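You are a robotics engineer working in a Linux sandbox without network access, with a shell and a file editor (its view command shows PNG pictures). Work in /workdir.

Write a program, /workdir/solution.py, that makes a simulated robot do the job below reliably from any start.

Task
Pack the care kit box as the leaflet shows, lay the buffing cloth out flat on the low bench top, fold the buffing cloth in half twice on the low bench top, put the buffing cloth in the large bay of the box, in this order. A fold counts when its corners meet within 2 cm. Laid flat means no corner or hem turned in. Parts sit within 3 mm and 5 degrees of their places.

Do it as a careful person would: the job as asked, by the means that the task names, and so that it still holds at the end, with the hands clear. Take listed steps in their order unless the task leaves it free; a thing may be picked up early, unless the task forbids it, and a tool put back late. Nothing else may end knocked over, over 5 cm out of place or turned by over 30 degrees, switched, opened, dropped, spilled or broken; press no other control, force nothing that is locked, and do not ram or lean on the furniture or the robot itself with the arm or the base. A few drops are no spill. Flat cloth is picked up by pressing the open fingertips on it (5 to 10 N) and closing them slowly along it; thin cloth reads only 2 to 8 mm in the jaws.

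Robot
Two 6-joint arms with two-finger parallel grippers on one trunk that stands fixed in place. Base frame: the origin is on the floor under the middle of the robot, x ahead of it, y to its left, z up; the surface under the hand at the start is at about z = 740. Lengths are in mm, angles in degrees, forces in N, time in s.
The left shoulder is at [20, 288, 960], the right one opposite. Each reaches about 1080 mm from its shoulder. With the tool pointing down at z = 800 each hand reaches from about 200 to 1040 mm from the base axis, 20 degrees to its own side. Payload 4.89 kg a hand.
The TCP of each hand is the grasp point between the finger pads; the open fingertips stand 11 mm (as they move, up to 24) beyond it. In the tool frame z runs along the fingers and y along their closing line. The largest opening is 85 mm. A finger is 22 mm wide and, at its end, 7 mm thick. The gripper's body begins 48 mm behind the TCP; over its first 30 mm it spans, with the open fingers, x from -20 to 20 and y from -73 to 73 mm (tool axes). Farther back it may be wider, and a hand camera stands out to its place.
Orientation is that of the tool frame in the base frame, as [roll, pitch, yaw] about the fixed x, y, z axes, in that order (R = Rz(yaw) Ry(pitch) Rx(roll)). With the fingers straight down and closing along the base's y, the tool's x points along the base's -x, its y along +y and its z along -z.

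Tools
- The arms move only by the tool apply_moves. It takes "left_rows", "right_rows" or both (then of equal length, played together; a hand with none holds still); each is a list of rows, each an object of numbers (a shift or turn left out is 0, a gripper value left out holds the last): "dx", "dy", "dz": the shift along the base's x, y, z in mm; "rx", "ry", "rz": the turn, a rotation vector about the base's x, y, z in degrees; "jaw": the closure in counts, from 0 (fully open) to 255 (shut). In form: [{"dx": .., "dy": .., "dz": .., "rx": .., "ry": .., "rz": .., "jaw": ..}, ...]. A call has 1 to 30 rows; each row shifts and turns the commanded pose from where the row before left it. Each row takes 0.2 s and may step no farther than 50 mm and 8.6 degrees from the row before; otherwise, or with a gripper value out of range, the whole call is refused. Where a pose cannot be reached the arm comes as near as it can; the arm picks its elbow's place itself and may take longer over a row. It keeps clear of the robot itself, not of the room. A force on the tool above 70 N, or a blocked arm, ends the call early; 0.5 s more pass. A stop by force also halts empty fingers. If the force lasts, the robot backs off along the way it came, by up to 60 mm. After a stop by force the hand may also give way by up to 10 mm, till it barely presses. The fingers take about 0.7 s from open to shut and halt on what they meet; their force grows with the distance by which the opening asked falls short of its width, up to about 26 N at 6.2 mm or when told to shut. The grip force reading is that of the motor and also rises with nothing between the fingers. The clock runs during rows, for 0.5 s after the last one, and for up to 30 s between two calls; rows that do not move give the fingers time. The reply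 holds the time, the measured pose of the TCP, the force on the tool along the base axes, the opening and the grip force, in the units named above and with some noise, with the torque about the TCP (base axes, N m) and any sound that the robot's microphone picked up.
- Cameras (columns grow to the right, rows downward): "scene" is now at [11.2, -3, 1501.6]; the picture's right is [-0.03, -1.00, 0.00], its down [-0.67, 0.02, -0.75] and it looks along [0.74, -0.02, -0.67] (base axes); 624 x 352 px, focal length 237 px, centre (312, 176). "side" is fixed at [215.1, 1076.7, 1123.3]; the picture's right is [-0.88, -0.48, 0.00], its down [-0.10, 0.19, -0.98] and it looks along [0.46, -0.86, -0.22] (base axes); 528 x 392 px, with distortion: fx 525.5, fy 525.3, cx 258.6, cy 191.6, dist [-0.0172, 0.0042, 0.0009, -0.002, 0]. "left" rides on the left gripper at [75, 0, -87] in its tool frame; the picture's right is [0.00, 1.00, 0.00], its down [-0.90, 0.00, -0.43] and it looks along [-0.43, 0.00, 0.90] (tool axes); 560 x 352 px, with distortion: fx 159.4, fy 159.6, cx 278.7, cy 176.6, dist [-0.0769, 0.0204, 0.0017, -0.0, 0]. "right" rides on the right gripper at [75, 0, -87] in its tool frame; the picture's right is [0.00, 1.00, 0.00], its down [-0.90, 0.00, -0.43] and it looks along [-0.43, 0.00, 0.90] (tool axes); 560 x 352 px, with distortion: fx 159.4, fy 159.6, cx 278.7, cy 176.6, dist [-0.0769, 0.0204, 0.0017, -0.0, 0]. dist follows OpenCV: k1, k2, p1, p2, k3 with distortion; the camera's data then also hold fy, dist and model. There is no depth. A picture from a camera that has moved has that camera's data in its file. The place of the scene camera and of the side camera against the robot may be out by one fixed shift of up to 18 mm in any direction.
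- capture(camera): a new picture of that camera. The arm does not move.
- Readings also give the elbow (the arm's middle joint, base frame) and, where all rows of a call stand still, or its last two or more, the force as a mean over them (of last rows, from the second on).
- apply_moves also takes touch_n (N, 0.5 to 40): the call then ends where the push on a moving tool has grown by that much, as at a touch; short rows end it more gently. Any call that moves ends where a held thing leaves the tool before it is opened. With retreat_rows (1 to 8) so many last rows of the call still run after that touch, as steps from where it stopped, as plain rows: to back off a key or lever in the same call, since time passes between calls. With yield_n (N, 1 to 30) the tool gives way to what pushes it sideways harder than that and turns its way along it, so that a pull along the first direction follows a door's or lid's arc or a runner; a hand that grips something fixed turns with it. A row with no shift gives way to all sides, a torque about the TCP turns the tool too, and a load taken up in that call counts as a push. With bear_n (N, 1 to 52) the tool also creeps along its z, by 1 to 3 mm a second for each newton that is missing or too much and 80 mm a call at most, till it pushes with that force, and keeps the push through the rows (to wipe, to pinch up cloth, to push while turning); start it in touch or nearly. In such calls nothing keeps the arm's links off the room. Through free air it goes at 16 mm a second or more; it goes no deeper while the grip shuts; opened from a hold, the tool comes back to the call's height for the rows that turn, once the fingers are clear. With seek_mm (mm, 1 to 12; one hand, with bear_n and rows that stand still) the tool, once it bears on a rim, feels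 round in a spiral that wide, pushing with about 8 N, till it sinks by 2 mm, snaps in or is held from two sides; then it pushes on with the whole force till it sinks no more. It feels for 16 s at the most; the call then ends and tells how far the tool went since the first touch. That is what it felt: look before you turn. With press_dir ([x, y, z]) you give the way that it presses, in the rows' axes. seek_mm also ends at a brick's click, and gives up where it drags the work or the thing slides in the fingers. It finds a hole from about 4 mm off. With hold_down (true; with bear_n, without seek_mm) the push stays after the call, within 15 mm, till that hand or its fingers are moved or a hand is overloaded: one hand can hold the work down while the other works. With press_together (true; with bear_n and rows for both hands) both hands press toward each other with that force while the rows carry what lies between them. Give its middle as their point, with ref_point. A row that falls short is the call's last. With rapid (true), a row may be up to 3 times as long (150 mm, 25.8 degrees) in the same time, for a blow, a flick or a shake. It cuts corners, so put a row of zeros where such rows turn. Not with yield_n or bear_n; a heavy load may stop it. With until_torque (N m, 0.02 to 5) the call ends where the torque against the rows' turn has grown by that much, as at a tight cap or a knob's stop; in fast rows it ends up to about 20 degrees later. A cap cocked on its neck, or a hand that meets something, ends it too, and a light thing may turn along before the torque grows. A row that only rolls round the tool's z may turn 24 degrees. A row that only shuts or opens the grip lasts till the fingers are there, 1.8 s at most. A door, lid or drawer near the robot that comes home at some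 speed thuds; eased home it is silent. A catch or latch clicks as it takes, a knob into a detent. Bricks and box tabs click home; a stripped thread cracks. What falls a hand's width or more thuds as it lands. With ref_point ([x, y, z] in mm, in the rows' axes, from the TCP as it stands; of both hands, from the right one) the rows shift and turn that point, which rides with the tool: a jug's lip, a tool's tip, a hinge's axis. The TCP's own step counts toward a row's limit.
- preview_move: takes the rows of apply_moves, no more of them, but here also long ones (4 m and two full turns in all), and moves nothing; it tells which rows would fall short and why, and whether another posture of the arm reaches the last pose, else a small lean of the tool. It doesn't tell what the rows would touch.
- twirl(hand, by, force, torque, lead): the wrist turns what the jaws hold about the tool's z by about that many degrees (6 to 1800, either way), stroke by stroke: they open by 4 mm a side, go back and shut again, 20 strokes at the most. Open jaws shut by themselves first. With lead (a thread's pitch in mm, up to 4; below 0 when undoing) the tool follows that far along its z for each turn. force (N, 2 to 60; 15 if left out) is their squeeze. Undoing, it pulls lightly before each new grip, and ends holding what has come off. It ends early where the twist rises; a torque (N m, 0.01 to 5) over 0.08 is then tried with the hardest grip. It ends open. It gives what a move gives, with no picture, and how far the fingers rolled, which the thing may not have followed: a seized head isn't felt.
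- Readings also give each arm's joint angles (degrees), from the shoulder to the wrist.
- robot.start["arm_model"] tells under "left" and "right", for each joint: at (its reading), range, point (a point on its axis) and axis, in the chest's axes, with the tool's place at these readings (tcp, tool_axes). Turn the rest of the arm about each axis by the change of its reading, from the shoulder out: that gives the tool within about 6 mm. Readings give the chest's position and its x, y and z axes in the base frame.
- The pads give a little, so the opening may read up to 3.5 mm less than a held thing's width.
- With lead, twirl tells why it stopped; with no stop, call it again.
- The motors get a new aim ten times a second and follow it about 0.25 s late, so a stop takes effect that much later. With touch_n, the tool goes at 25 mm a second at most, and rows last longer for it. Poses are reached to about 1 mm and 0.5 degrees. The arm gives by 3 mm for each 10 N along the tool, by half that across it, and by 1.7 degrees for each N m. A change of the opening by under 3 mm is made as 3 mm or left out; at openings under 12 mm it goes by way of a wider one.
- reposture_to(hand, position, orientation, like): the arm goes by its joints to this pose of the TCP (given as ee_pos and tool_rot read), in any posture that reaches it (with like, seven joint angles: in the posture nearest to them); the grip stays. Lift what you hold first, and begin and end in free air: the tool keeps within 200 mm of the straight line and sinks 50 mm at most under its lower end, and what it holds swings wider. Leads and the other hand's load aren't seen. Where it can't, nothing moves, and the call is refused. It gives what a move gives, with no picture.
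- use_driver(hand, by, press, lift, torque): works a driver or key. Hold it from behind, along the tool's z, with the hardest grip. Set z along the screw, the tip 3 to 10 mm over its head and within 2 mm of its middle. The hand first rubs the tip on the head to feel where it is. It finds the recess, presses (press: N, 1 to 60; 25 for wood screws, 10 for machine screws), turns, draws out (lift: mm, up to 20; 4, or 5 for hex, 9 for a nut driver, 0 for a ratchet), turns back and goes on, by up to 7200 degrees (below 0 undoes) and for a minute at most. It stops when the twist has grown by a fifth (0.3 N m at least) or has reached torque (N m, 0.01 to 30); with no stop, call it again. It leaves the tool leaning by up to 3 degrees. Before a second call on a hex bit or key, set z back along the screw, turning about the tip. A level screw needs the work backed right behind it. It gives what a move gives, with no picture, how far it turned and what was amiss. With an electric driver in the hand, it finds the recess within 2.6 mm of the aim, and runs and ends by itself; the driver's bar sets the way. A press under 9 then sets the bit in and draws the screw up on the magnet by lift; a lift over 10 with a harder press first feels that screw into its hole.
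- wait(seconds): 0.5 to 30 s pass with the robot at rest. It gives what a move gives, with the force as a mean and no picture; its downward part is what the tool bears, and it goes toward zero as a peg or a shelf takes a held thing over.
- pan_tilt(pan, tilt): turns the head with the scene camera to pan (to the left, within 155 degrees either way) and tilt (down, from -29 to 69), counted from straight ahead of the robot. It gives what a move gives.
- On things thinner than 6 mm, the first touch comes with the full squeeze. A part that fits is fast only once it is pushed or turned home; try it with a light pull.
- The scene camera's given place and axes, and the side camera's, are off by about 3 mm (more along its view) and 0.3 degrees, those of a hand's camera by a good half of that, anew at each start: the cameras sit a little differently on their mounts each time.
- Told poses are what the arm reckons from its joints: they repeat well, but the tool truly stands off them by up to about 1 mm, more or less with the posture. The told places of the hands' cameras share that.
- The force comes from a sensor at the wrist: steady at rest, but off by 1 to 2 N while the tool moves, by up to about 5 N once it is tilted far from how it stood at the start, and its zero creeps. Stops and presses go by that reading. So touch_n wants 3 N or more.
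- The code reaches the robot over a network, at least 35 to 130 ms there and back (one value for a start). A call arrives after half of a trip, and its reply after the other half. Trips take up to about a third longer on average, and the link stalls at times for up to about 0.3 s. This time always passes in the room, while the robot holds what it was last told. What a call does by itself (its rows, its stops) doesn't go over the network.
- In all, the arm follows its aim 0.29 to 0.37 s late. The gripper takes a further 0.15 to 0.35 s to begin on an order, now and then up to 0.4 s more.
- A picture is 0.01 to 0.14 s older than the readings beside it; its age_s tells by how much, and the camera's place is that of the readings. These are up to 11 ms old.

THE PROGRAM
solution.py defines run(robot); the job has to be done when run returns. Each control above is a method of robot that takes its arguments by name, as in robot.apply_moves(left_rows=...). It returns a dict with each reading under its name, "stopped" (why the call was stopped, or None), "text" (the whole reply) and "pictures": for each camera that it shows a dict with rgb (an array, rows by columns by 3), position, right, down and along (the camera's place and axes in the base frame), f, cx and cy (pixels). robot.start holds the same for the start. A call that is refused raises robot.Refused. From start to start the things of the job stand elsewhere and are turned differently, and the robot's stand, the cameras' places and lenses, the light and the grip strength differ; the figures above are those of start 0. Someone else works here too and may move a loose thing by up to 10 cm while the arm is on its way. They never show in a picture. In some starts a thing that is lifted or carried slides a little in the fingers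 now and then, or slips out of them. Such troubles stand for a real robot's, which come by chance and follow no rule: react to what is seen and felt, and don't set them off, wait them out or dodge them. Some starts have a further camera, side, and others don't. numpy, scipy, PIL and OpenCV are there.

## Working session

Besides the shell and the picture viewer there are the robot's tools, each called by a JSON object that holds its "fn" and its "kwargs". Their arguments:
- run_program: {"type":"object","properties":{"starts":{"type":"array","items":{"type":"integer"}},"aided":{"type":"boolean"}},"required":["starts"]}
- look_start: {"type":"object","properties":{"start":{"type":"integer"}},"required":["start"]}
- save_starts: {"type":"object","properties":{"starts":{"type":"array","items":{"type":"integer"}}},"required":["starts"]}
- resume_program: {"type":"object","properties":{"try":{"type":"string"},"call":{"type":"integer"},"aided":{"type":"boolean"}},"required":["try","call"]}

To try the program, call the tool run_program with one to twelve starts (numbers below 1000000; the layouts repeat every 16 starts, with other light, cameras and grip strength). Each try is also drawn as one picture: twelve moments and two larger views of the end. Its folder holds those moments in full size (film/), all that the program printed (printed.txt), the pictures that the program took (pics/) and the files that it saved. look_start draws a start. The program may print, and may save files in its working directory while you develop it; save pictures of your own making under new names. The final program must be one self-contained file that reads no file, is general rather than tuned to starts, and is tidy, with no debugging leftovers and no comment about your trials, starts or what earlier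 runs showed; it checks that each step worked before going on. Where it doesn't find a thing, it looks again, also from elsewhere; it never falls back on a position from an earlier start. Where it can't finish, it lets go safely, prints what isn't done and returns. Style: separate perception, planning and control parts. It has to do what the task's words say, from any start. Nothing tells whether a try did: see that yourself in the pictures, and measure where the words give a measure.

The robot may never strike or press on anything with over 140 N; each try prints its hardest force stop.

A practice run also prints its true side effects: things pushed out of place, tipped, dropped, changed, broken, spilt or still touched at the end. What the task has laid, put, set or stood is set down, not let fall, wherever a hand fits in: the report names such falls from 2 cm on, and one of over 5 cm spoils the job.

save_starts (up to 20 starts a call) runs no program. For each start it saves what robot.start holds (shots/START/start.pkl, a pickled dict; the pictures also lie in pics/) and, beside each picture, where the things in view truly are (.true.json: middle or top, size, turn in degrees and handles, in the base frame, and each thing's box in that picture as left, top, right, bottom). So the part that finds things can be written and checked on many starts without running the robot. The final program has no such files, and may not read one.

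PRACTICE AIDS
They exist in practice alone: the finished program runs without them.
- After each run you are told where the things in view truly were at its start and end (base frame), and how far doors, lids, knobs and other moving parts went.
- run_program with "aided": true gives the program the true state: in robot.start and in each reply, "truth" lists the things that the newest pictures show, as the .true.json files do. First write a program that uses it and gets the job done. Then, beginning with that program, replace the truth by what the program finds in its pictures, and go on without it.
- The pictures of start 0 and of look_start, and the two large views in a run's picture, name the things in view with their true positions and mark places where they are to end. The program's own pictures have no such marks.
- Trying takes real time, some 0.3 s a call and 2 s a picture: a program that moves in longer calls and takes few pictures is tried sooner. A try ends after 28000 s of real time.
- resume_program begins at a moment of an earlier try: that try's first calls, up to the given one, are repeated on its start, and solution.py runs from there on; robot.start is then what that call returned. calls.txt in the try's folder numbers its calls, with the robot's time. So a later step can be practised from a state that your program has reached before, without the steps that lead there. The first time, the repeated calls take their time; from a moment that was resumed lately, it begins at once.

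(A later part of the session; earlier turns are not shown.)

```bash
cd /workdir && ls && ls dev && wc -l dev/p*.py
```

```text
dev
pics
runs
shots
solution.py
start0
base0.py
build.sh
e1.py
e10.py
e11.py
e12.py
e13.py
e14.py
e15.py
e16.py
e17.py
e18.py
e19.py
e2.py
e20.py
e3.py
e4.py
e5.py
e6.py
e7.py
e8.py
e9.py
last.sh
lib.py
mock.py
mont.py
p00_head.py
p05_shapes.py
p10_view.py
p12_find.py
p14_fit.py
p16_cloth.py
p20_scene.py
p30_kin.py
p32_plan.py
p40_ctl.py
p42_eyes.py
p44_pack.py
p90_run.py
t_find.py
t_plan.py
top.py
truth.py
v_drape.py
x_cloth.py
x_cloth2.py
x_dbg.py
x_util.py
  109 dev/p00_head.py
  160 dev/p05_shapes.py
   89 dev/p10_view.py
  194 dev/p12_find.py
   88 dev/p14_fit.py
   18 dev/p16_cloth.py
  125 dev/p20_scene.py
   51 dev/p30_kin.py
  237 dev/p32_plan.py
  128 dev/p40_ctl.py
  105 dev/p42_eyes.py
  193 dev/p44_pack.py
   33 dev/p90_run.py
 1530 total
```

```bash
cd /workdir && cat dev/p00_head.py dev/p05_shapes.py dev/p10_view.py
```

```text
"""Packs the care kit box, then spreads the buffing cloth, folds it twice and lays it in the large bay."""
import functools
import heapq
import itertools
import math
from dataclasses import astuple, dataclass

import cv2
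import numpy as np
from scipy import ndimage, optimize, spatial
from scipy.spatial.transform import Rotation

# ======================================================================================
# Geometry (mm, degrees, base frame)
# ======================================================================================
HANDS = ("left", "right")
X, Y, Z = np.eye(3)
DOWN = np.diag([-1.0, 1.0, -1.0])       # fingers straight down, camera on the robot's side


class Failed(Exception):
    """A step could not be done."""


def vec(*values):
    return np.array(values, float)


def unit(v):
    v = np.asarray(v, float)
    return v / max(np.linalg.norm(v), 1e-12)


def norm(v):
    return float(np.linalg.norm(v))


def at_height(p, z):
    return vec(p[0], p[1], z)


def heading(degrees):
    return vec(math.cos(math.radians(degrees)), math.sin(math.radians(degrees)), 0)


def bearing(v):
    return math.degrees(math.atan2(v[1], v[0]))


def wrap(degrees, period=360.0):
    return (degrees + period / 2) % period - period / 2


def turn(rotvec):
    return cv2.Rodrigues(np.radians(np.asarray(rotvec, float)))[0]


def turn_of(matrix):
    return np.degrees(Rotation.from_matrix(matrix).as_rotvec())


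def angle_between(a, b):
    return math.degrees(math.acos(np.clip(unit(a) @ unit(b), -1, 1)))


def frame_from(z, y):
    """Rotation whose z axis is z and whose y axis is as near to y as it can be."""
    z = unit(z)
    y = unit(y - (y @ z) * z)
    return np.column_stack([np.cross(y, z), y, z])


@dataclass
class Pose:
    p: np.ndarray
    R: np.ndarray

    def __matmul__(self, other):
        return Pose(self.p + self.R @ other.p, self.R @ other.R)

    def inverse(self):
        return Pose(-self.R.T @ self.p, self.R.T)

    def to_world(self, points):
        return np.asarray(points, float) @ self.R.T + self.p

    def to_local(self, points):
        return (np.asarray(points, float) - self.p) @ self.R

    def shifted(self, shift):
        return Pose(self.p + shift, self.R)

    def raised(self, height):
        return self.shifted(height * Z)

    def backed(self, distance):
        return self.shifted(-distance * self.R[:, 2])

    def toward(self, other, share):
        return Pose(self.p + share * (other.p - self.p), turn(share * turn_of(other.R @ self.R.T)) @ self.R)


def tool_down(p, yaw=0.0, lean=None):
    """Tool pose with the fingers down, turned by yaw; lean tips the fingers that way, by its length in degrees."""
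    R = turn(yaw * Z) @ DOWN
    if lean is not None:
        R = turn(np.cross(lean, Z)) @ R
    return Pose(np.asarray(p, float), R)



# ======================================================================================
# The things of the job: their shapes and colours, about their middles, z up
# ======================================================================================
BENCH_Z = 740.0


def block_distance(points, half):
    q = np.abs(points) - half
    return np.linalg.norm(np.maximum(q, 0), axis=-1) + np.minimum(q.max(axis=-1), 0)


def spaced(low, high, step):
    """The middles of equal pieces, about step long, of a range."""
    count = max(round((high - low) / step), 1)
    return low + (np.arange(count) + 0.5) * (high - low) / count


def line_pieces(a, b, step=9.0):
    """A straight edge cut into pieces of three points each."""
    shares = spaced(0, 1, step / norm(b - a))
    return a + (shares[:, None] + vec(-1, 0, 1) / (3 * len(shares)))[..., None] * (b - a)


def ring_pieces(centre, radius):
    angles = spaced(0, 2 * np.pi, min(6 / radius, 0.5))
    angles = angles[:, None] + vec(-1, 0, 1) * 2 * np.pi / (3 * len(angles))
    return centre + radius * np.stack([np.cos(angles), np.sin(angles), 0 * angles], axis=-1)


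def outline_pieces(half, z):
    corners = [vec(sx * half[0], sy * half[1], z) for sx, sy in ((1, 1), (-1, 1), (-1, -1), (1, -1))]
    return [line_pieces(a + 2 * unit(b - a), b - 2 * unit(b - a)) for a, b in zip(corners, np.roll(corners, 1, axis=0))]


class Shape:
    """A solid with points all over its surface (skin), their normals and the names of their colours."""
    GRAIN = 4.0

    def __init__(self, name, size, patches):
        self.name, self.size = name, vec(*size)
        self.skin, self.normals, self.colours = (np.array(column) for column in zip(*patches))
        self.height = self.size[2]


class Slab(Shape):
    """A block, perhaps with a bay (size) or round wells (x, radius) sunk into its top."""

    def __init__(self, name, size, colour, depth=0.0, bay=None, wells=(), lining=None):
        self.half, self.depth, self.bay, self.wells = vec(*size) / 2, depth, bay, wells
        patches = []
        for axis, sign in itertools.product(range(3), (1, -1)):
            spans = [[sign * h] if i == axis else spaced(-h, h, self.GRAIN) for i, h in enumerate(self.half)]
            points = np.array(list(itertools.product(*spans)))
            open_top = self.hollow_distance(points) < 0
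            patches += [(p, sign * np.eye(3)[axis], lining if hollow else colour) for p, hollow in zip(points, open_top)]
        super().__init__(name, size, patches)
        top = self.half[2]
        pieces = outline_pieces(self.half, top) + outline_pieces(self.half, -top)
        pieces += [ring_pieces(vec(x, 0, top), radius) for x, radius in wells]
        if bay:
            pieces += outline_pieces(vec(*bay) / 2, top)
        else:
            corners = [self.half * vec(sx, sy, 0) for sx in (1, -1) for sy in (1, -1)]
            pieces += [line_pieces(c - 0.85 * top * Z, c + 0.85 * top * Z) for c in corners]
        self.pieces = np.concatenate(pieces)

    def hollow_distance(self, points):
        sideways = np.full(points.shape[:-1], np.inf)
        if self.bay:
            sideways = block_distance(points[..., :2], vec(*self.bay) / 2)
        for x, radius in self.wells:
            sideways = np.minimum(sideways, np.hypot(points[..., 0] - x, points[..., 1]) - radius)
        return np.maximum(sideways, self.half[2] - self.depth - points[..., 2])

    def distance(self, points):
        return np.maximum(block_distance(points, self.half), -self.hollow_distance(points))

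    def edges(self, eye):
        return self.pieces


class Turned(Shape):
    """A round part, given from its foot up by bands: (height at the band's top, radius there, colour)."""

    def __init__(self, name, bands, lid):
        height = bands[-1][0]
        self.levels = vec(0, *[band[0] for band in bands]) - height / 2
        self.radii = vec(bands[0][1], *[band[1] for band in bands])
        self.radius = self.radii.max()
        colours = [band[2] for band in bands]
        around = lambda radius: [heading(a) for a in spaced(0, 360, math.degrees(self.GRAIN / radius))]
        patches = []
        for z in spaced(-height / 2, height / 2, self.GRAIN / 2):
            band, radius = np.searchsorted(self.levels, z) - 1, self.radius_at(z)
            slope = np.diff(self.radii)[band] / np.diff(self.levels)[band]
            patches += [(radius * d + z * Z, unit(d - slope * Z), colours[band]) for d in around(radius)]
        for end, sign, colour in ((0, -1, colours[0]), (-1, 1, lid)):
            for radius in spaced(0, self.radii[end], self.GRAIN / 2):
                patches += [(radius * d + self.levels[end] * Z, sign * Z, colour) for d in around(radius)]
        super().__init__(name, (2 * self.radius, 2 * self.radius, height), patches)
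        marked = [i for i, pair in enumerate(zip([None] + colours, colours + [None])) if pair[0] != pair[1]]
        self.rings = np.concatenate([ring_pieces(self.levels[i] * Z, self.radii[i]) for i in marked])

    def radius_at(self, z):
        return np.interp(z, self.levels, self.radii)

    def distance(self, points):
        z = points[..., 2]
        return np.maximum(np.hypot(points[..., 0], points[..., 1]) - self.radius_at(z), np.abs(z) - self.height / 2)

    def edges(self, eye):
        """The rings between its colours, and its outline as seen from the eye."""
        pieces = [self.rings]
        for (z0, z1), (r0, r1) in zip(itertools.pairwise(self.levels), itertools.pairwise(self.radii)):
            cosine = (r0 + (r1 - r0) * (eye[2] - z0) / (z1 - z0)) / max(norm(eye[:2]), 1e-6)
            if abs(cosine) < 0.9 and z1 - z0 > 4:
                for side in (1, -1):
                    d = heading(bearing(eye) + side * math.degrees(math.acos(cosine)))
                    pieces.append(line_pieces(r0 * d + z0 * Z, r1 * d + z1 * Z, 6))
        return np.concatenate(pieces)


BOTTLE = Turned("bottle", [(18, 18, "amber"), (20.7, 18, "green"), (48.8, 18, "white"), (57, 18, "green"),
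                           (61.5, 18, "amber"), (74.5, 9.6, "amber"), (90, 9.6, "black")], "black")
TIN = Turned("tin", [(7.8, 20, "metal"), (10, 20, "yellow"), (26.5, 20, "white"), (31.7, 20, "yellow"),
                     (40, 20, "metal")], "lid")
APPLICATOR = Turned("applicator", [(8.5, 16, "white"), (17.5, 16, "beech"), (24.5, 8, "beech"), (29.5, 8, "beech"),
                                   (37, 13, "beech"), (51, 13, "beech"), (54, 10, "beech")], "beech")
CORK = Turned("cork", [(6, 13, "tan"), (49, 13, "red"), (55, 13, "tan")], "tan")
WELLS = {BOTTLE: -68.5, TIN: -18.3, APPLICATOR: 29.8, CORK: 72.3}       # along the rack, in the leaflet's order
PLAY = 0.5
RACK = Slab("rack", (189, 52, 36), "walnut", 30, wells=[(x, part.radius + PLAY) for part, x in WELLS.items()], lining="well")
DIVIDER = Slab("divider", (197, 8, 26), "cherry")
BOX = Slab("box", (208, 270, 32), "birch", 26, bay=(190, 252), lining="birch")
BOARD = Slab("job board", (220, 310, 9), "slate")
HOLDER = Slab("holder", (15, 29, 11), "birch")
HOLDERS = (vec(-59.5, 125, 10), vec(59.5, 125, 10))                      # on the board
PARTS = (DIVIDER, RACK, *WELLS)
SLOTS_Y, SMALL_BAY_Y, LARGE_BAY_Y = 68.0, 99.0, -31.0                   # along the box
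CAMERA = vec(75, 0, -87)                                                 # in the tool frame


def fingertip(opening):
    """How far the fingertips stand beyond the TCP."""
    return float(np.interp(opening, (0, 20, 40, 56, 65, 85), (24, 23.8, 22.4, 19.7, 17.5, 11)))


def gripper_distance(points, opening, with_camera=True):
    """Distance of points (tool frame) from the gripper."""
    x, y, z = np.abs(points[..., 0]), np.abs(points[..., 1]), points[..., 2]
    tip, pad = fingertip(opening), opening / 2
    outer = np.interp(z, (-62, tip - 46, tip - 38, tip - 7, tip - 5), (62 + opening / 8, pad + 31, pad + 13, pad + 13, pad + 7))
    inner = np.interp(z, (-49, -48, tip - 45), (-50, max(pad - 14, 0), pad))
    thick = np.interp(z, (-95, -75, tip - 58, tip - 50, tip - 37), (40, 22, 20, 14, 11))
    distance = np.max([x - thick, 0.8 * (y - outer), inner - y, z - tip], axis=0)
    if with_camera:
        distance = np.minimum(distance, block_distance(points - vec(62, 0, -103), vec(36, 24, 24)))
    return distance


# ======================================================================================
# Perception: pictures
# ======================================================================================
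def bench_grid(region, step, z=BENCH_Z):
    """Level points, in rows along x and columns along y, over a region (its low and its high corner)."""
    xs, ys = (np.arange(low, high - 1e-6, step) + step / 2 for low, high in zip(*region))
    return np.stack(np.meshgrid(xs, ys, [z], indexing="ij"), axis=-1)[:, :, 0]


class View:
    """A picture with its camera. A hand's camera also knows which pixels its own gripper hides."""

    def __init__(self, picture, mount=None, tool=None, opening=0.0):
        self.rgb = np.asarray(picture["rgb"], np.float32)
        self.focal = vec(picture["f"], picture.get("fy", picture["f"]))
        self.centre = vec(picture["cx"], picture["cy"])
        self.lens = vec(*picture.get("dist", np.zeros(5)))
        axes = np.column_stack([picture["right"], picture["down"], picture["along"]])
        self.told = Pose(vec(*picture["position"]), Rotation.from_matrix(axes).as_matrix())
        self.remount(mount or Pose(np.zeros(3), np.eye(3)))
        self.size = np.array(self.rgb.shape[1::-1])
        self.clear = np.ones(self.rgb.shape[:2], bool) if tool is None else self._beside_gripper(tool, opening)
        self.cache = {}

    def remount(self, mount):
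        """Takes over how the camera truly sits, against its told place."""
        self.camera = self.told @ mount

    def project(self, points):
        """Pixels (column, row) of points; far outside the picture for those that the lens can't take in."""
        local = self.camera.to_local(points)
        x, y = (local[..., i] / np.maximum(local[..., 2], 1e-3) for i in (0, 1))
        x, y = np.clip(x, -3, 3), np.clip(y, -3, 3)
        k1, k2, p1, p2, k3 = self.lens
        r2 = x * x + y * y
        gain = 1 + r2 * (k1 + r2 * (k2 + r2 * k3))
        bent = np.stack([x * gain + 2 * p1 * x * y + p2 * (r2 + 2 * x * x), y * gain + p1 * (r2 + 2 * y * y) + 2 * p2 * x * y], axis=-1)
        return np.where((r2 < 4.5)[..., None], bent * self.focal + self.centre, -1e3)

    def rays(self, pixels):
        pixels = np.asarray(pixels, float)
        matrix = np.array([[self.focal[0], 0, self.centre[0]], [0, self.focal[1], self.centre[1]], [0, 0, 1]])
        flat = cv2.undistortPointsIter(pixels.reshape(-1, 1, 2), matrix, self.lens, None, None, (cv2.TERM_CRITERIA_COUNT, 20, 0))
        return (np.c_[flat[:, 0], np.ones(len(flat))] @ self.camera.R.T).reshape(*pixels.shape[:-1], 3)

    def on_level(self, pixels, z):
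        rays = self.rays(pixels)
        return self.camera.p + rays * (z - self.camera.p[2]) / np.minimum(rays[..., 2:], -1e-3)

    def _beside_gripper(self, tool, opening):
        grid = np.stack(np.meshgrid(np.arange(0, self.size[0], 4), np.arange(0, self.size[1], 4)), axis=-1) + 1.5
        eye, rays = tool.to_local(self.camera.p), self.rays(grid) @ tool.R
        hidden = np.zeros(grid.shape[:2], bool)
        for x in (38, 28, 20, 14, 10, 5, 0, -5, -10):
            points = eye + rays * (x - eye[0]) / np.minimum(rays[..., :1], -1e-3)
            hidden |= gripper_distance(points, opening, with_camera=False) < 2.5
        return cv2.resize(hidden.astype(np.uint8), tuple(self.size), interpolation=cv2.INTER_NEAREST) == 0

    def lookup(self, image, pixels, outside=0):
        """The image's values at the nearest pixels."""
        nearest = np.rint(pixels).astype(int)
        inside = ((nearest >= 0) & (nearest < self.size)).all(axis=-1)
        column, row = np.moveaxis(np.clip(nearest, 0, self.size - 1), -1, 0)
        return np.where(inside.reshape(inside.shape + (1,) * (image.ndim - 2)), image[row, column], outside)

    def sample(self, image, pixels):
        """The image's values between the pixels, for a two-dimensional array of them."""
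        return cv2.remap(image, pixels.astype(np.float32), None, cv2.INTER_CUBIC, borderMode=cv2.BORDER_REPLICATE)

    def sees(self, points):
        return self.lookup(self.clear, self.project(points), False)

    def white(self):
        """The colour of the bench top, which is the commonest light colour at its level."""
        grid = bench_grid(((680, -800), (1100, 420)), 8)
        grid = grid[self.sees(grid)]
        colours = self.lookup(self.rgb, self.project(grid)) if len(grid) > 50 else self.rgb[self.clear]
        light = colours.min(axis=1)
        low, high = np.percentile(light, (60, 90))
        return np.median(colours[(light >= low) & (light <= high)], axis=0)

    def tones(self):
        """Each pixel's colour against the bench's: lightness, redness and blueness, as logarithms."""
        red, green, blue = np.moveaxis(np.log(cv2.GaussianBlur(self.rgb, (0, 0), 0.6) / self.white + 0.08), -1, 0)
        return np.stack([(red + green + blue) / 3, red - green, blue - green], axis=-1).astype(np.float32)
```

```bash
cd /workdir && cat dev/p12_find.py dev/p14_fit.py dev/p16_cloth.py dev/p20_scene.py
```

```text
# ======================================================================================
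# Perception: finding a rigid thing by its colours
# ======================================================================================
PALETTE = {     # tone (see View.tones) and its spread
    "amber": ((-0.65, 0.33, -0.64), (0.3, 0.1, 0.14)),
    "green": ((-0.85, -0.25, -0.3), (0.35, 0.2, 0.2)),
    "white": ((-0.1, -0.03, 0.0), (0.3, 0.04, 0.06)),
    "black": ((-1.4, -0.02, 0.05), (0.35, 0.06, 0.08)),
    "yellow": ((-0.3, 0.02, -0.3), (0.35, 0.05, 0.16)),
    "metal": ((-0.45, -0.02, 0.04), (0.35, 0.04, 0.04)),
    "lid": ((-0.15, -0.06, 0.07), (0.25, 0.02, 0.03)),
    "beech": ((-0.5, 0.34, -0.26), (0.3, 0.06, 0.05)),
    "tan": ((-0.3, 0.16, -0.24), (0.3, 0.07, 0.06)),
    "red": ((-0.92, 0.65, -0.1), (0.3, 0.08, 0.06)),
    "cherry": ((-0.3, 0.25, -0.21), (0.3, 0.06, 0.04)),
    "walnut": ((-0.65, 0.2, -0.1), (0.35, 0.05, 0.04)),
    "well": ((-1.3, 0.19, -0.07), (0.45, 0.08, 0.06)),
}


def likeness(view, colour):
    """For each pixel, how much likelier its tone is for this colour than for the picture at large (logarithm)."""
    if "commonness" not in view.cache:
        cell, low = vec(0.15, 0.025, 0.025), vec(-2.6, -1.0, -1.2)
        index = np.clip(((view.tones - low) / cell).astype(int), 0, (22, 79, 63))
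        counts = np.zeros((23, 80, 64))
        np.add.at(counts, tuple(index[view.clear].T), 1 / view.clear.sum() / cell.prod())
        view.cache["commonness"] = ndimage.gaussian_filter(counts, 1.0)[tuple(np.moveaxis(index, -1, 0))] + 0.15
    if colour not in view.cache:
        tone, spread = map(np.array, PALETTE[colour])
        density = (1 + (((view.tones - tone) / spread) ** 2).sum(axis=-1) / 8) ** -5.5 / (14 * spread.prod())
        ratio = np.log(0.15 + np.minimum(density / view.cache["commonness"], 12))
        view.cache[colour] = np.where(view.clear, ratio, 0).astype(np.float32)
    return view.cache[colour]


def colour_scores(shape, views, positions, rotations, samples):
    """How well the views bear out each of these poses."""
    picked = np.random.default_rng(0).permutation(len(shape.skin))[:samples]
    points = positions[:, None] + shape.skin[picked] @ rotations.transpose(0, 2, 1)
    normals = shape.normals[picked] @ rotations.transpose(0, 2, 1)
    scores = np.zeros(len(positions))
    for view in views:
        sight = view.camera.p - points
        facing = np.maximum((sight * normals).sum(axis=-1) / np.linalg.norm(sight, axis=-1), 0)
        pixels = view.project(points)
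        for colour in set(shape.colours[picked]):
            of_it = shape.colours[picked] == colour
            scores += (facing[:, of_it] * view.lookup(likeness(view, colour), pixels[:, of_it])).sum(axis=1)
    return scores / len(picked)


def lowest_z(shape, positions, rotations):
    """The height of the lowest point, for one pose or many."""
    up = np.abs(rotations[..., 2, :])
    if isinstance(shape, Slab):
        return positions[..., 2] - up @ shape.half
    return positions[..., 2] - up[..., 2] * shape.height / 2 - np.hypot(up[..., 0], up[..., 1]) * shape.radius


def resting_ways(shape):
    """Rotations in which a thing may rest, roughly."""
    if isinstance(shape, Turned):
        return np.array([np.eye(3), turn(180 * X)] + [turn(yaw * Z) @ turn(90 * X) for yaw in range(0, 360, 24)])
    return np.array([turn(yaw * Z) @ turn(roll * X) for roll in (0, 90) for yaw in range(0, 360 if shape.wells else 180, 6)])


def likely_spots(shape, views, region, count):
    """The spots on the bench, within region, near which the views agree on all of the thing's colours."""
    grid, total = bench_grid(region, 5), 0
    for colour, share in zip(*np.unique(shape.colours, return_counts=True)):
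        levels = []
        for height in np.arange(8, shape.height + 18, 9):
            pixels = [view.project(grid + height * Z) for view in views]
            levels.append(sum(view.lookup(likeness(view, colour), p) for view, p in zip(views, pixels)))
        near = ndimage.maximum_filter(np.max(levels, axis=0), max(round(min(shape.size[0], shape.height) / 8), 1))
        total = total + math.sqrt(share) * ndimage.gaussian_filter(near, 1.0)
    return grid.reshape(-1, 3)[np.argsort(-total, axis=None)[:count]]


def climb(shape, views, positions, rotations, judge):
    """Improves each pose by random trials in ever smaller steps."""
    random, trials, count = np.random.default_rng(1), 40, len(positions)
    lever = np.maximum(np.roll(shape.size, 1), np.roll(shape.size, 2)) / 2
    for step in (5, 4, 3, 2.2, 1.6, 1.1, 0.8, 0.5):
        change = random.normal(size=(count, trials, 6)) * step * (random.random((count, trials, 6)) < 0.6)
        change[:, 0] = 0
        turns = Rotation.from_rotvec((change[..., 3:] / lever).reshape(-1, 3)).as_matrix().reshape(count, trials, 3, 3)
        moved, turned = positions[:, None] + change[..., :3], rotations[:, None] @ turns
        scores = judge(moved.reshape(-1, 3), turned.reshape(-1, 3, 3), 300).reshape(count, trials)
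        best = np.arange(count), scores.argmax(axis=1)
        positions, rotations = moved[best], turned[best]
    return positions, rotations


def search(shape, views, region, others=()):
    """The pose of a thing within region that fits the views' colours best and keeps out of the others (shape, pose)."""
    def judge(positions, rotations, samples):
        gap = lowest_z(shape, positions, rotations) - BENCH_Z
        penalty = 0.02 * (np.maximum(-2 - gap, 0) + np.maximum(gap - 16, 0))
        for other, pose in others:
            penalty += 0.05 * np.maximum(shape.size.min() / 3 - other.distance(pose.to_local(positions)), 0)
        return colour_scores(shape, views, positions, rotations, samples) - len(views) * penalty

    spots, ways = likely_spots(shape, views, region, 300), resting_ways(shape)
    rest = 6 - lowest_z(shape, np.zeros(3), ways)
    positions = (spots[:, None] + rest[:, None] * Z).reshape(-1, 3)
    rotations = np.tile(ways, (len(spots), 1, 1))
    scores = np.concatenate([judge(positions[i:i + 3000], rotations[i:i + 3000], 70) for i in range(0, len(positions), 3000)])
    leaders = []
    for _ in range(10):
        leaders.append(scores.argmax())
        alike = np.einsum("kij,ij->k", rotations, rotations[leaders[-1]]) > 2.5
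        scores[alike & (np.linalg.norm(positions - positions[leaders[-1]], axis=1) < 15)] = -np.inf
    positions, rotations = climb(shape, views, positions[leaders], rotations[leaders], judge)
    best = judge(positions, rotations, 1500).argmax()
    return Pose(positions[best], rotations[best])


def unhidden(view, points, solids):
    """Which points none of the solids (shape, pose) hides from the camera. The points lie on the first of them."""
    sight = view.camera.p - points
    sight /= np.linalg.norm(sight, axis=-1, keepdims=True)
    along = points[:, None] + sight[:, None] * np.r_[1.5, 3, np.arange(6, 130, 5)][:, None]
    free = np.ones(len(points), bool)
    for number, (shape, pose) in enumerate(solids):
        free &= shape.distance(pose.to_local(along)).min(axis=1) > (2.0 if number else -0.25)
    return free


def colour_match(shape, views, pose, others=(), unseen=-2.0):
    """The mean likeness of the surface that the views show: over 0 where the thing is there, down to -1.9."""
    picked = np.random.default_rng(0).permutation(len(shape.skin))[:800]
    points, normals, colours = pose.to_world(shape.skin[picked]), shape.normals[picked] @ pose.R.T, shape.colours[picked]
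    total, shown = 0.0, 0.0
    for view in views:
        sight = view.camera.p - points
        facing = np.maximum((sight * normals).sum(axis=1) / np.linalg.norm(sight, axis=1), 0)
        facing *= view.sees(points) & unhidden(view, points, [(shape, pose), *others])
        shown += facing.sum()
        for colour in set(colours):
            total += facing[colours == colour] @ view.lookup(likeness(view, colour), view.project(points[colours == colour]))
    return float(total / shown) if shown > 0.06 * len(picked) else unseen


def find_dark_rectangle(views, size, z, region):
    """The level pose of a rectangle of this size, at height z within region, that is darker inside than outside."""
    step, (low, high) = 2.0, np.array(region, float)
    middle, radius = (low + high) / 2, norm(high - low) / 2 + norm(size) / 2
    grid = bench_grid((middle - radius, middle + radius), step, z)
    slopes, counts = np.zeros((2, *grid.shape[:2]), np.float32), 1e-3
    for view in views:
        seen = ndimage.binary_erosion(view.sees(grid), iterations=3)
        light = ndimage.gaussian_filter(view.sample(view.tones[..., 0] + view.tones[..., 2], view.project(grid)), 0.8)
        slopes += np.tanh(np.array(np.gradient(light)) / 0.06) * seen
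        counts = counts + seen
    slopes /= counts
    best, centre, cells = (-np.inf, None), (np.array(grid.shape[:2]) - 1) / 2, np.rint(vec(*size) / step).astype(int)
    for yaw in np.arange(0, 180, 1.5):
        R = turn(yaw * Z)
        warp, sides = cv2.getRotationMatrix2D(tuple(centre), -yaw, 1), []
        for axis in (0, 1):
            slope = cv2.warpAffine(np.tensordot(R[:2, axis], slopes, 1).astype(np.float32), warp, grid.shape[:2])
            line = ndimage.uniform_filter1d(slope, cells[1 - axis], axis=1 - axis)
            sides += [sign * np.roll(line, -sign * (cells[axis] // 2), axis) for sign in (1, -1)]
        score = np.sqrt(np.clip(sides, 0, None) + 0.02).sum(axis=0)
        for cell in np.argwhere(score >= max(score.max(), best[0])):
            p = at_height(middle + R[:2, :2] @ (cell - centre) * step, z)
            if (p[:2] > low).all() and (p[:2] < high).all():
                best = (score.max(), Pose(p, R))
    return best[1]


def slot_darkness(views, box):
    """How much darker than the rim beside them the box's slots are, if it lies this way round."""
    points = box.to_world([[(side * (BOX.bay[0] / 2 + 1.5), SLOTS_Y + along, BOX.half[2]) for along in (-11, -2, 2, 11)] for side in (1, -1)])
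    drops = [light @ (1, -1, -1, 1) for view in views
             for light, seen in zip(view.sample(view.tones[..., 0], view.project(points)), view.sees(points)) if seen.all()]
    return float(np.mean(drops)) / 2 if drops else 0.0


def find_front_edge(views):
    """The x of the bench's front edge, from views that look down on it from over the bench."""
    eye = np.mean([view.camera.p for view in views], axis=0)
    grid, profiles = bench_grid(((eye[0] - 380, eye[1] - 200), (eye[0], eye[1] + 200)), 0.5)[:, ::16], []
    for view in views:
        tones = view.sample(view.tones, view.project(grid))
        rise = ndimage.gaussian_filter1d(tones[..., 2] - tones[..., 1], 3, axis=0, order=1)
        profiles.append(np.where(ndimage.binary_erosion(view.sees(grid), np.ones((21, 1))), rise, np.nan))
    profiles = np.concatenate(profiles, axis=1)
    shown = np.isfinite(profiles).sum(axis=1) > 15
    return float(grid[shown, 0, 0][np.nanpercentile(profiles[shown], 25, axis=1).argmax()])


# ======================================================================================
# Perception: fitting a rigid thing's edges to the pictures
# ======================================================================================
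@dataclass
class Fit:
    pose: Pose
    support: float      # share of the edges in view that the pictures bear out
    count: int          # pieces of edge that they bear out


def edge_offsets(view, pixels, normals, reach):
    """For pieces of edge: how far along its normal the picture's edge lies (pixels), and how strong that is."""
    steps = np.arange(-reach - 3, reach + 3.1, 0.5)
    lines = pixels[:, :, None] + steps[:, None] * normals[:, None, None]
    profile = view.sample(view.rgb, lines.reshape(-1, len(steps), 2)).reshape(*lines.shape[:3], 3).mean(axis=1)
    slope = ndimage.gaussian_filter1d(profile, 1.2, axis=1, order=1) * 2
    grey = slope.mean(axis=-1)
    strength = np.sqrt(grey ** 2 + 2 * ((slope - grey[..., None]) ** 2).sum(axis=-1))
    left, middle, right = strength[:, :-2], strength[:, 1:-1], strength[:, 2:]
    peaks = (middle > left) & (middle >= right) & (np.abs(steps[1:-1]) <= reach)
    merit = np.where(peaks, np.sqrt(middle) * np.exp(-(steps[1:-1] / reach) ** 2), 0)
    best = np.arange(len(pixels)), merit.argmax(axis=1)
    between = 0.5 * (left[best] - right[best]) / np.minimum(left[best] - 2 * middle[best] + right[best], -1e-6)
    return steps[1:-1][best[1]] + 0.5 * np.clip(between, -1, 1), np.where(merit[best] > 0, middle[best], 0)


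def edge_equations(view, shape, pose, others, reach):
    """Offsets of the thing's edges in a view, their weights, and how they change with a small shift and turn of it."""
    pieces = pose.to_world(shape.edges(pose.to_local(view.camera.p)))
    pieces = pieces[view.sees(pieces).all(axis=1)]
    pieces = pieces[unhidden(view, pieces[:, 1], [(shape, pose), *others])]
    pixels = view.project(pieces)
    along = pixels[:, 2] - pixels[:, 0]
    length = np.linalg.norm(along, axis=1)
    usable = (length > 1.0) & ((pixels[:, 1] > 4) & (pixels[:, 1] < view.size - 5)).all(axis=1)
    if not usable.any():
        return np.zeros(0), np.zeros(0), np.zeros((0, 2, 3))
    points, pixels, normals = pieces[usable, 1], pixels[usable], (along[usable] / length[usable, None])[:, ::-1] * (1, -1)
    offsets, strength = edge_offsets(view, pixels, normals, reach)
    rate = ((view.project(points[:, None] + 0.1 * np.eye(3)) - pixels[:, 1:2]) * normals[:, None]).sum(axis=-1) / 0.1
    return offsets, strength ** 2 / (strength ** 2 + 16), np.stack([rate, np.radians(np.cross(points - pose.p, rate))], axis=1)


def fit_edges(shape, views, guess, slack, others=(), axes=np.eye(3), start=np.zeros(6)):
    """Moves a guessed pose till the thing's edges lie on those in the views.
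    Slack tells how far off the guess may be, in mm along and degrees about the axes."""
    change, prior = np.array(start, float), vec(*slack) ** -2.0
    changed = lambda: Pose(guess.p + axes @ change[:3], turn(axes @ change[3:]) @ guess.R)
    for reach in (4, 3, 2.5, 2, 1.5, 1.5, 1.5):
        offsets, weights, rates = map(np.concatenate, zip(*(edge_equations(v, shape, changed(), others, reach) for v in views)))
        rates, step = (rates @ axes).reshape(-1, 6), np.zeros(6)
        for _ in range(4):
            weighted = rates.T * weights / (1 + ((offsets - rates @ step) / (0.3 * reach)) ** 2) ** 2 / 0.5 ** 2
            step = np.linalg.solve(weighted @ rates + np.diag(prior), weighted @ offsets - prior * change)
        change += step
    borne = (np.abs(offsets) < 0.7) & (weights > 0.4)
    return Fit(changed(), float(borne.sum() / max(len(borne), 1)), int(borne.sum()))


def best_fit(shape, views, guess, slack, others=(), axes=np.eye(3)):
    """The best of the edge fits that begin at the guess and all round it."""
    starts = [np.zeros(6)] + [sign * slack[i] * np.eye(6)[i] for i in range(6) if slack[i] >= 3 for sign in (1, -1)]
    return max((fit_edges(shape, views, guess, slack, others, axes, start) for start in starts), key=lambda fit: fit.count * fit.support)


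def fit_mount(views, guess):
    """How a hand's camera sits against its told place, from several views of the empty box; None if they don't show it."""
    rim = BOX.pieces[BOX.pieces[:, 1, 2] > 0, 1]
    sightings = []
    for view in views:
        fit = best_fit(BOX, [view], guess, (5, 5, 4, 0.5, 0.5, 2))
        points = rim[view.sees(fit.pose.to_world(rim))]
        if fit.support > 0.7 and fit.count > 80:
            sightings.append((view, points, view.project(fit.pose.to_world(points))))
    if len(sightings) < 3:
        return None

    def errors(change):
        box = Pose(guess.p + at_height(change[6:8], 0), turn(change[8] * Z) @ guess.R)
        for view, _, _ in sightings:
            view.remount(Pose(change[:3], turn(change[3:6])))
        misses = [(view.project(box.to_world(points)) - pixels).ravel() for view, points, pixels in sightings]
        return np.concatenate(misses + [change[:6] / (2, 2, 3, 0.3, 0.3, 0.3)])

    change = optimize.least_squares(errors, np.zeros(9), loss="soft_l1").x
    return Pose(change[:3], turn(change[3:6])) if np.median(np.abs(errors(change))) < 0.5 else None


# ======================================================================================
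# Perception: the cloth
# ======================================================================================
def greenness(view):
    return -view.tones[..., 1] - 0.5 * view.tones[..., 2]


def cloth_footprint(views, front):
    """Points of the bench that the cloth covers in all the views that show them."""
    grid = bench_grid(((front, -620), (front + 520, 260)), 6)
    seen, green = np.zeros((2, *grid.shape[:2]), int)
    for view in views:
        shown = view.sees(grid + 5 * Z)
        seen += shown
        green += shown & (view.lookup(greenness(view), view.project(grid + 5 * Z)) > 0.22)
    return grid[ndimage.binary_opening((seen > 0) & (green >= 0.7 * seen), np.ones((3, 3)))]


# ======================================================================================
# Perception: what is known of the bench
# ======================================================================================
def level_pose(p, yaw):
    return Pose(np.asarray(p, float), turn(yaw * Z))


def tilt_of(pose):
    return angle_between(pose.R[:, 2], Z)


def plain_pose(shape, pose):
    """Of the poses in which a symmetrical part looks the same, the one that is most nearly upright."""
    R = pose.R
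    if shape is DIVIDER and (R[2, 2] if abs(R[2, 2]) > 0.7 else R[2, 1]) < 0 or shape is CORK and R[2, 2] < 0:
        R = R @ turn(180 * X)
    if isinstance(shape, Turned):
        R = frame_from(R[:, 2], np.cross(Z, R[:, 2]) if tilt_of(Pose(pose.p, R)) % 175 > 5 else Y)
    return Pose(pose.p, R)


def around(p, distance):
    return p[:2] - distance, p[:2] + distance


class Scene:
    """The last known places of the rigid things, the cloth's footprint and the bench's front edge."""

    def __init__(self):
        self.front = None
        self.places = {}
        self.packed = []
        self.cloth = np.zeros((0, 3))

    def solids(self, without=None):
        return [(shape, pose) for shape, pose in self.places.items() if shape not in (without, BOARD)]

    def seat(self, part):
        """Where a part belongs."""
        if part in WELLS:
            return self.places[RACK] @ Pose(vec(WELLS[part], 0, RACK.half[2] - RACK.depth + part.height / 2), np.eye(3))
        along = SLOTS_Y if part is DIVIDER else SMALL_BAY_Y
        return self.places[BOX] @ level_pose((0, along, BOX.half[2] - BOX.depth + part.height / 2), 0)

    def put_box(self, pose):
        """Notes the box's place; what is packed goes with it."""
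        for part in self.packed:
            self.places[part] = pose @ self.places[BOX].inverse() @ self.places[part]
        self.places[BOX] = pose

    def refit_box(self, views, guess, others=()):
        """Fits the box near a guess; tells whether it is there."""
        guess = level_pose(at_height(guess.p, BENCH_Z + BOX.half[2]), bearing(guess.R[:, 0]))
        inside = [(part, guess @ self.places[BOX].inverse() @ self.places[part]) for part in self.packed]
        fit = best_fit(BOX, views, guess, (4, 4, 2, 0.05, 0.05, 2), inside + list(others))
        if fit.support < 0.6 or fit.count < 40:
            return False
        self.put_box(fit.pose)
        return True

    def find_box(self, views, region, others=()):
        """Looks for the box within region; which way round it lies is taken from its last place."""
        rim = find_dark_rectangle(views, BOX.bay, BENCH_Z + BOX.height, region)
        if rim is None:
            return False
        last = bearing(self.places[BOX].R[:, 0]) if BOX in self.places else 0.0
        return self.refit_box(views, level_pose(rim.p, last + wrap(bearing(rim.R[:, 0]) - last, 180)), others)

    def orient_box(self, views):
        """Tells the empty box's ends apart by its slots."""
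        ways = [self.places[BOX], self.places[BOX] @ level_pose((0, 0, 0), 180)]
        darkness = [slot_darkness(views, way) for way in ways]
        self.places[BOX] = ways[int(np.argmax(darkness))]
        return abs(darkness[0] - darkness[1]) > 0.08

    def find_board(self, views, region):
        top = find_dark_rectangle(views, BOARD.size[:2] - 4, BENCH_Z + BOARD.height, region)
        if top is not None:
            self.places[BOARD] = level_pose(top.p - BOARD.half[2] * Z, 90 + wrap(bearing(top.R[:, 0]) - 90, 180))

    def refit_part(self, part, views, guess):
        """Fits a part near a guess, either way round; tells whether it is there."""
        others = self.solids(without=part)
        flips = {TIN: [turn(180 * X)], RACK: [turn(180 * Z)]}.get(part, [])
        fits = [best_fit(part, views, Pose(guess.p, guess.R @ R), (3, 3, 3, 6, 6, 6), others) for R in [np.eye(3)] + flips]
        match, fit = max(((colour_match(part, views, f.pose, others), f) for f in fits), key=lambda pair: pair[0] + 2 * pair[1].support)
        if match < 0.3 or fit.support < 0.5:
            return False
        self.places[part] = plain_pose(part, fit.pose)
        return True

    def find_part(self, part, views, region):
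        (x0, y0), high = region
        pose = search(part, views, ((max(x0, self.front - 15), y0), high), self.solids(without=part))
        return self.refit_part(part, views, pose)

    def has_gone(self, part, views):
        """Whether the views show that a part is no longer at its last place."""
        return colour_match(part, views, self.places[part], self.solids(without=part), unseen=1.0) < -0.2

    def obstacles(self, middle, without=None, reach=220.0):
        """Points on all that stands near a place, and the room that a hand has to leave to each."""
        floor = bench_grid(around(middle, reach), 5).reshape(-1, 3)
        ground = [floor[floor[:, 0] > self.front - 3]]
        things = [self.cloth + height * Z for height in (3, 15, 30, 42)]
        for shape, pose in self.places.items():
            if shape is BOARD:
                ground.append(pose.to_world(BOARD.skin[BOARD.normals[:, 2] >= 0]))
                things += [pose.to_world(HOLDER.skin + holder) for holder in HOLDERS]
            elif shape is BOX:
                things.append(pose.to_world(BOX.skin[(BOX.hollow_distance(BOX.skin) > 0) & (BOX.normals[:, 2] >= 0)]))
            elif shape is not without:
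                things.append(pose.to_world(shape.skin))
        near = lambda points: points[(np.abs(points[:, :2] - middle[:2]) < reach).all(axis=1)]
        return near(np.concatenate(ground)), near(np.concatenate(things))

    def skyline(self, a, b, without=None, width=110.0):
        """The height of the tallest thing near the way from a to b."""
        _, things = self.obstacles((a + b) / 2, without, norm(b - a) / 2 + width)
        way = (b - a)[:2]
        shares = np.clip((things[:, :2] - a[:2]) @ way / max(way @ way, 1.0), 0, 1)
        near = np.linalg.norm(things[:, :2] - a[:2] - shares[:, None] * way, axis=1) < width
        return float(things[near, 2].max(initial=BENCH_Z + BOARD.height))
```

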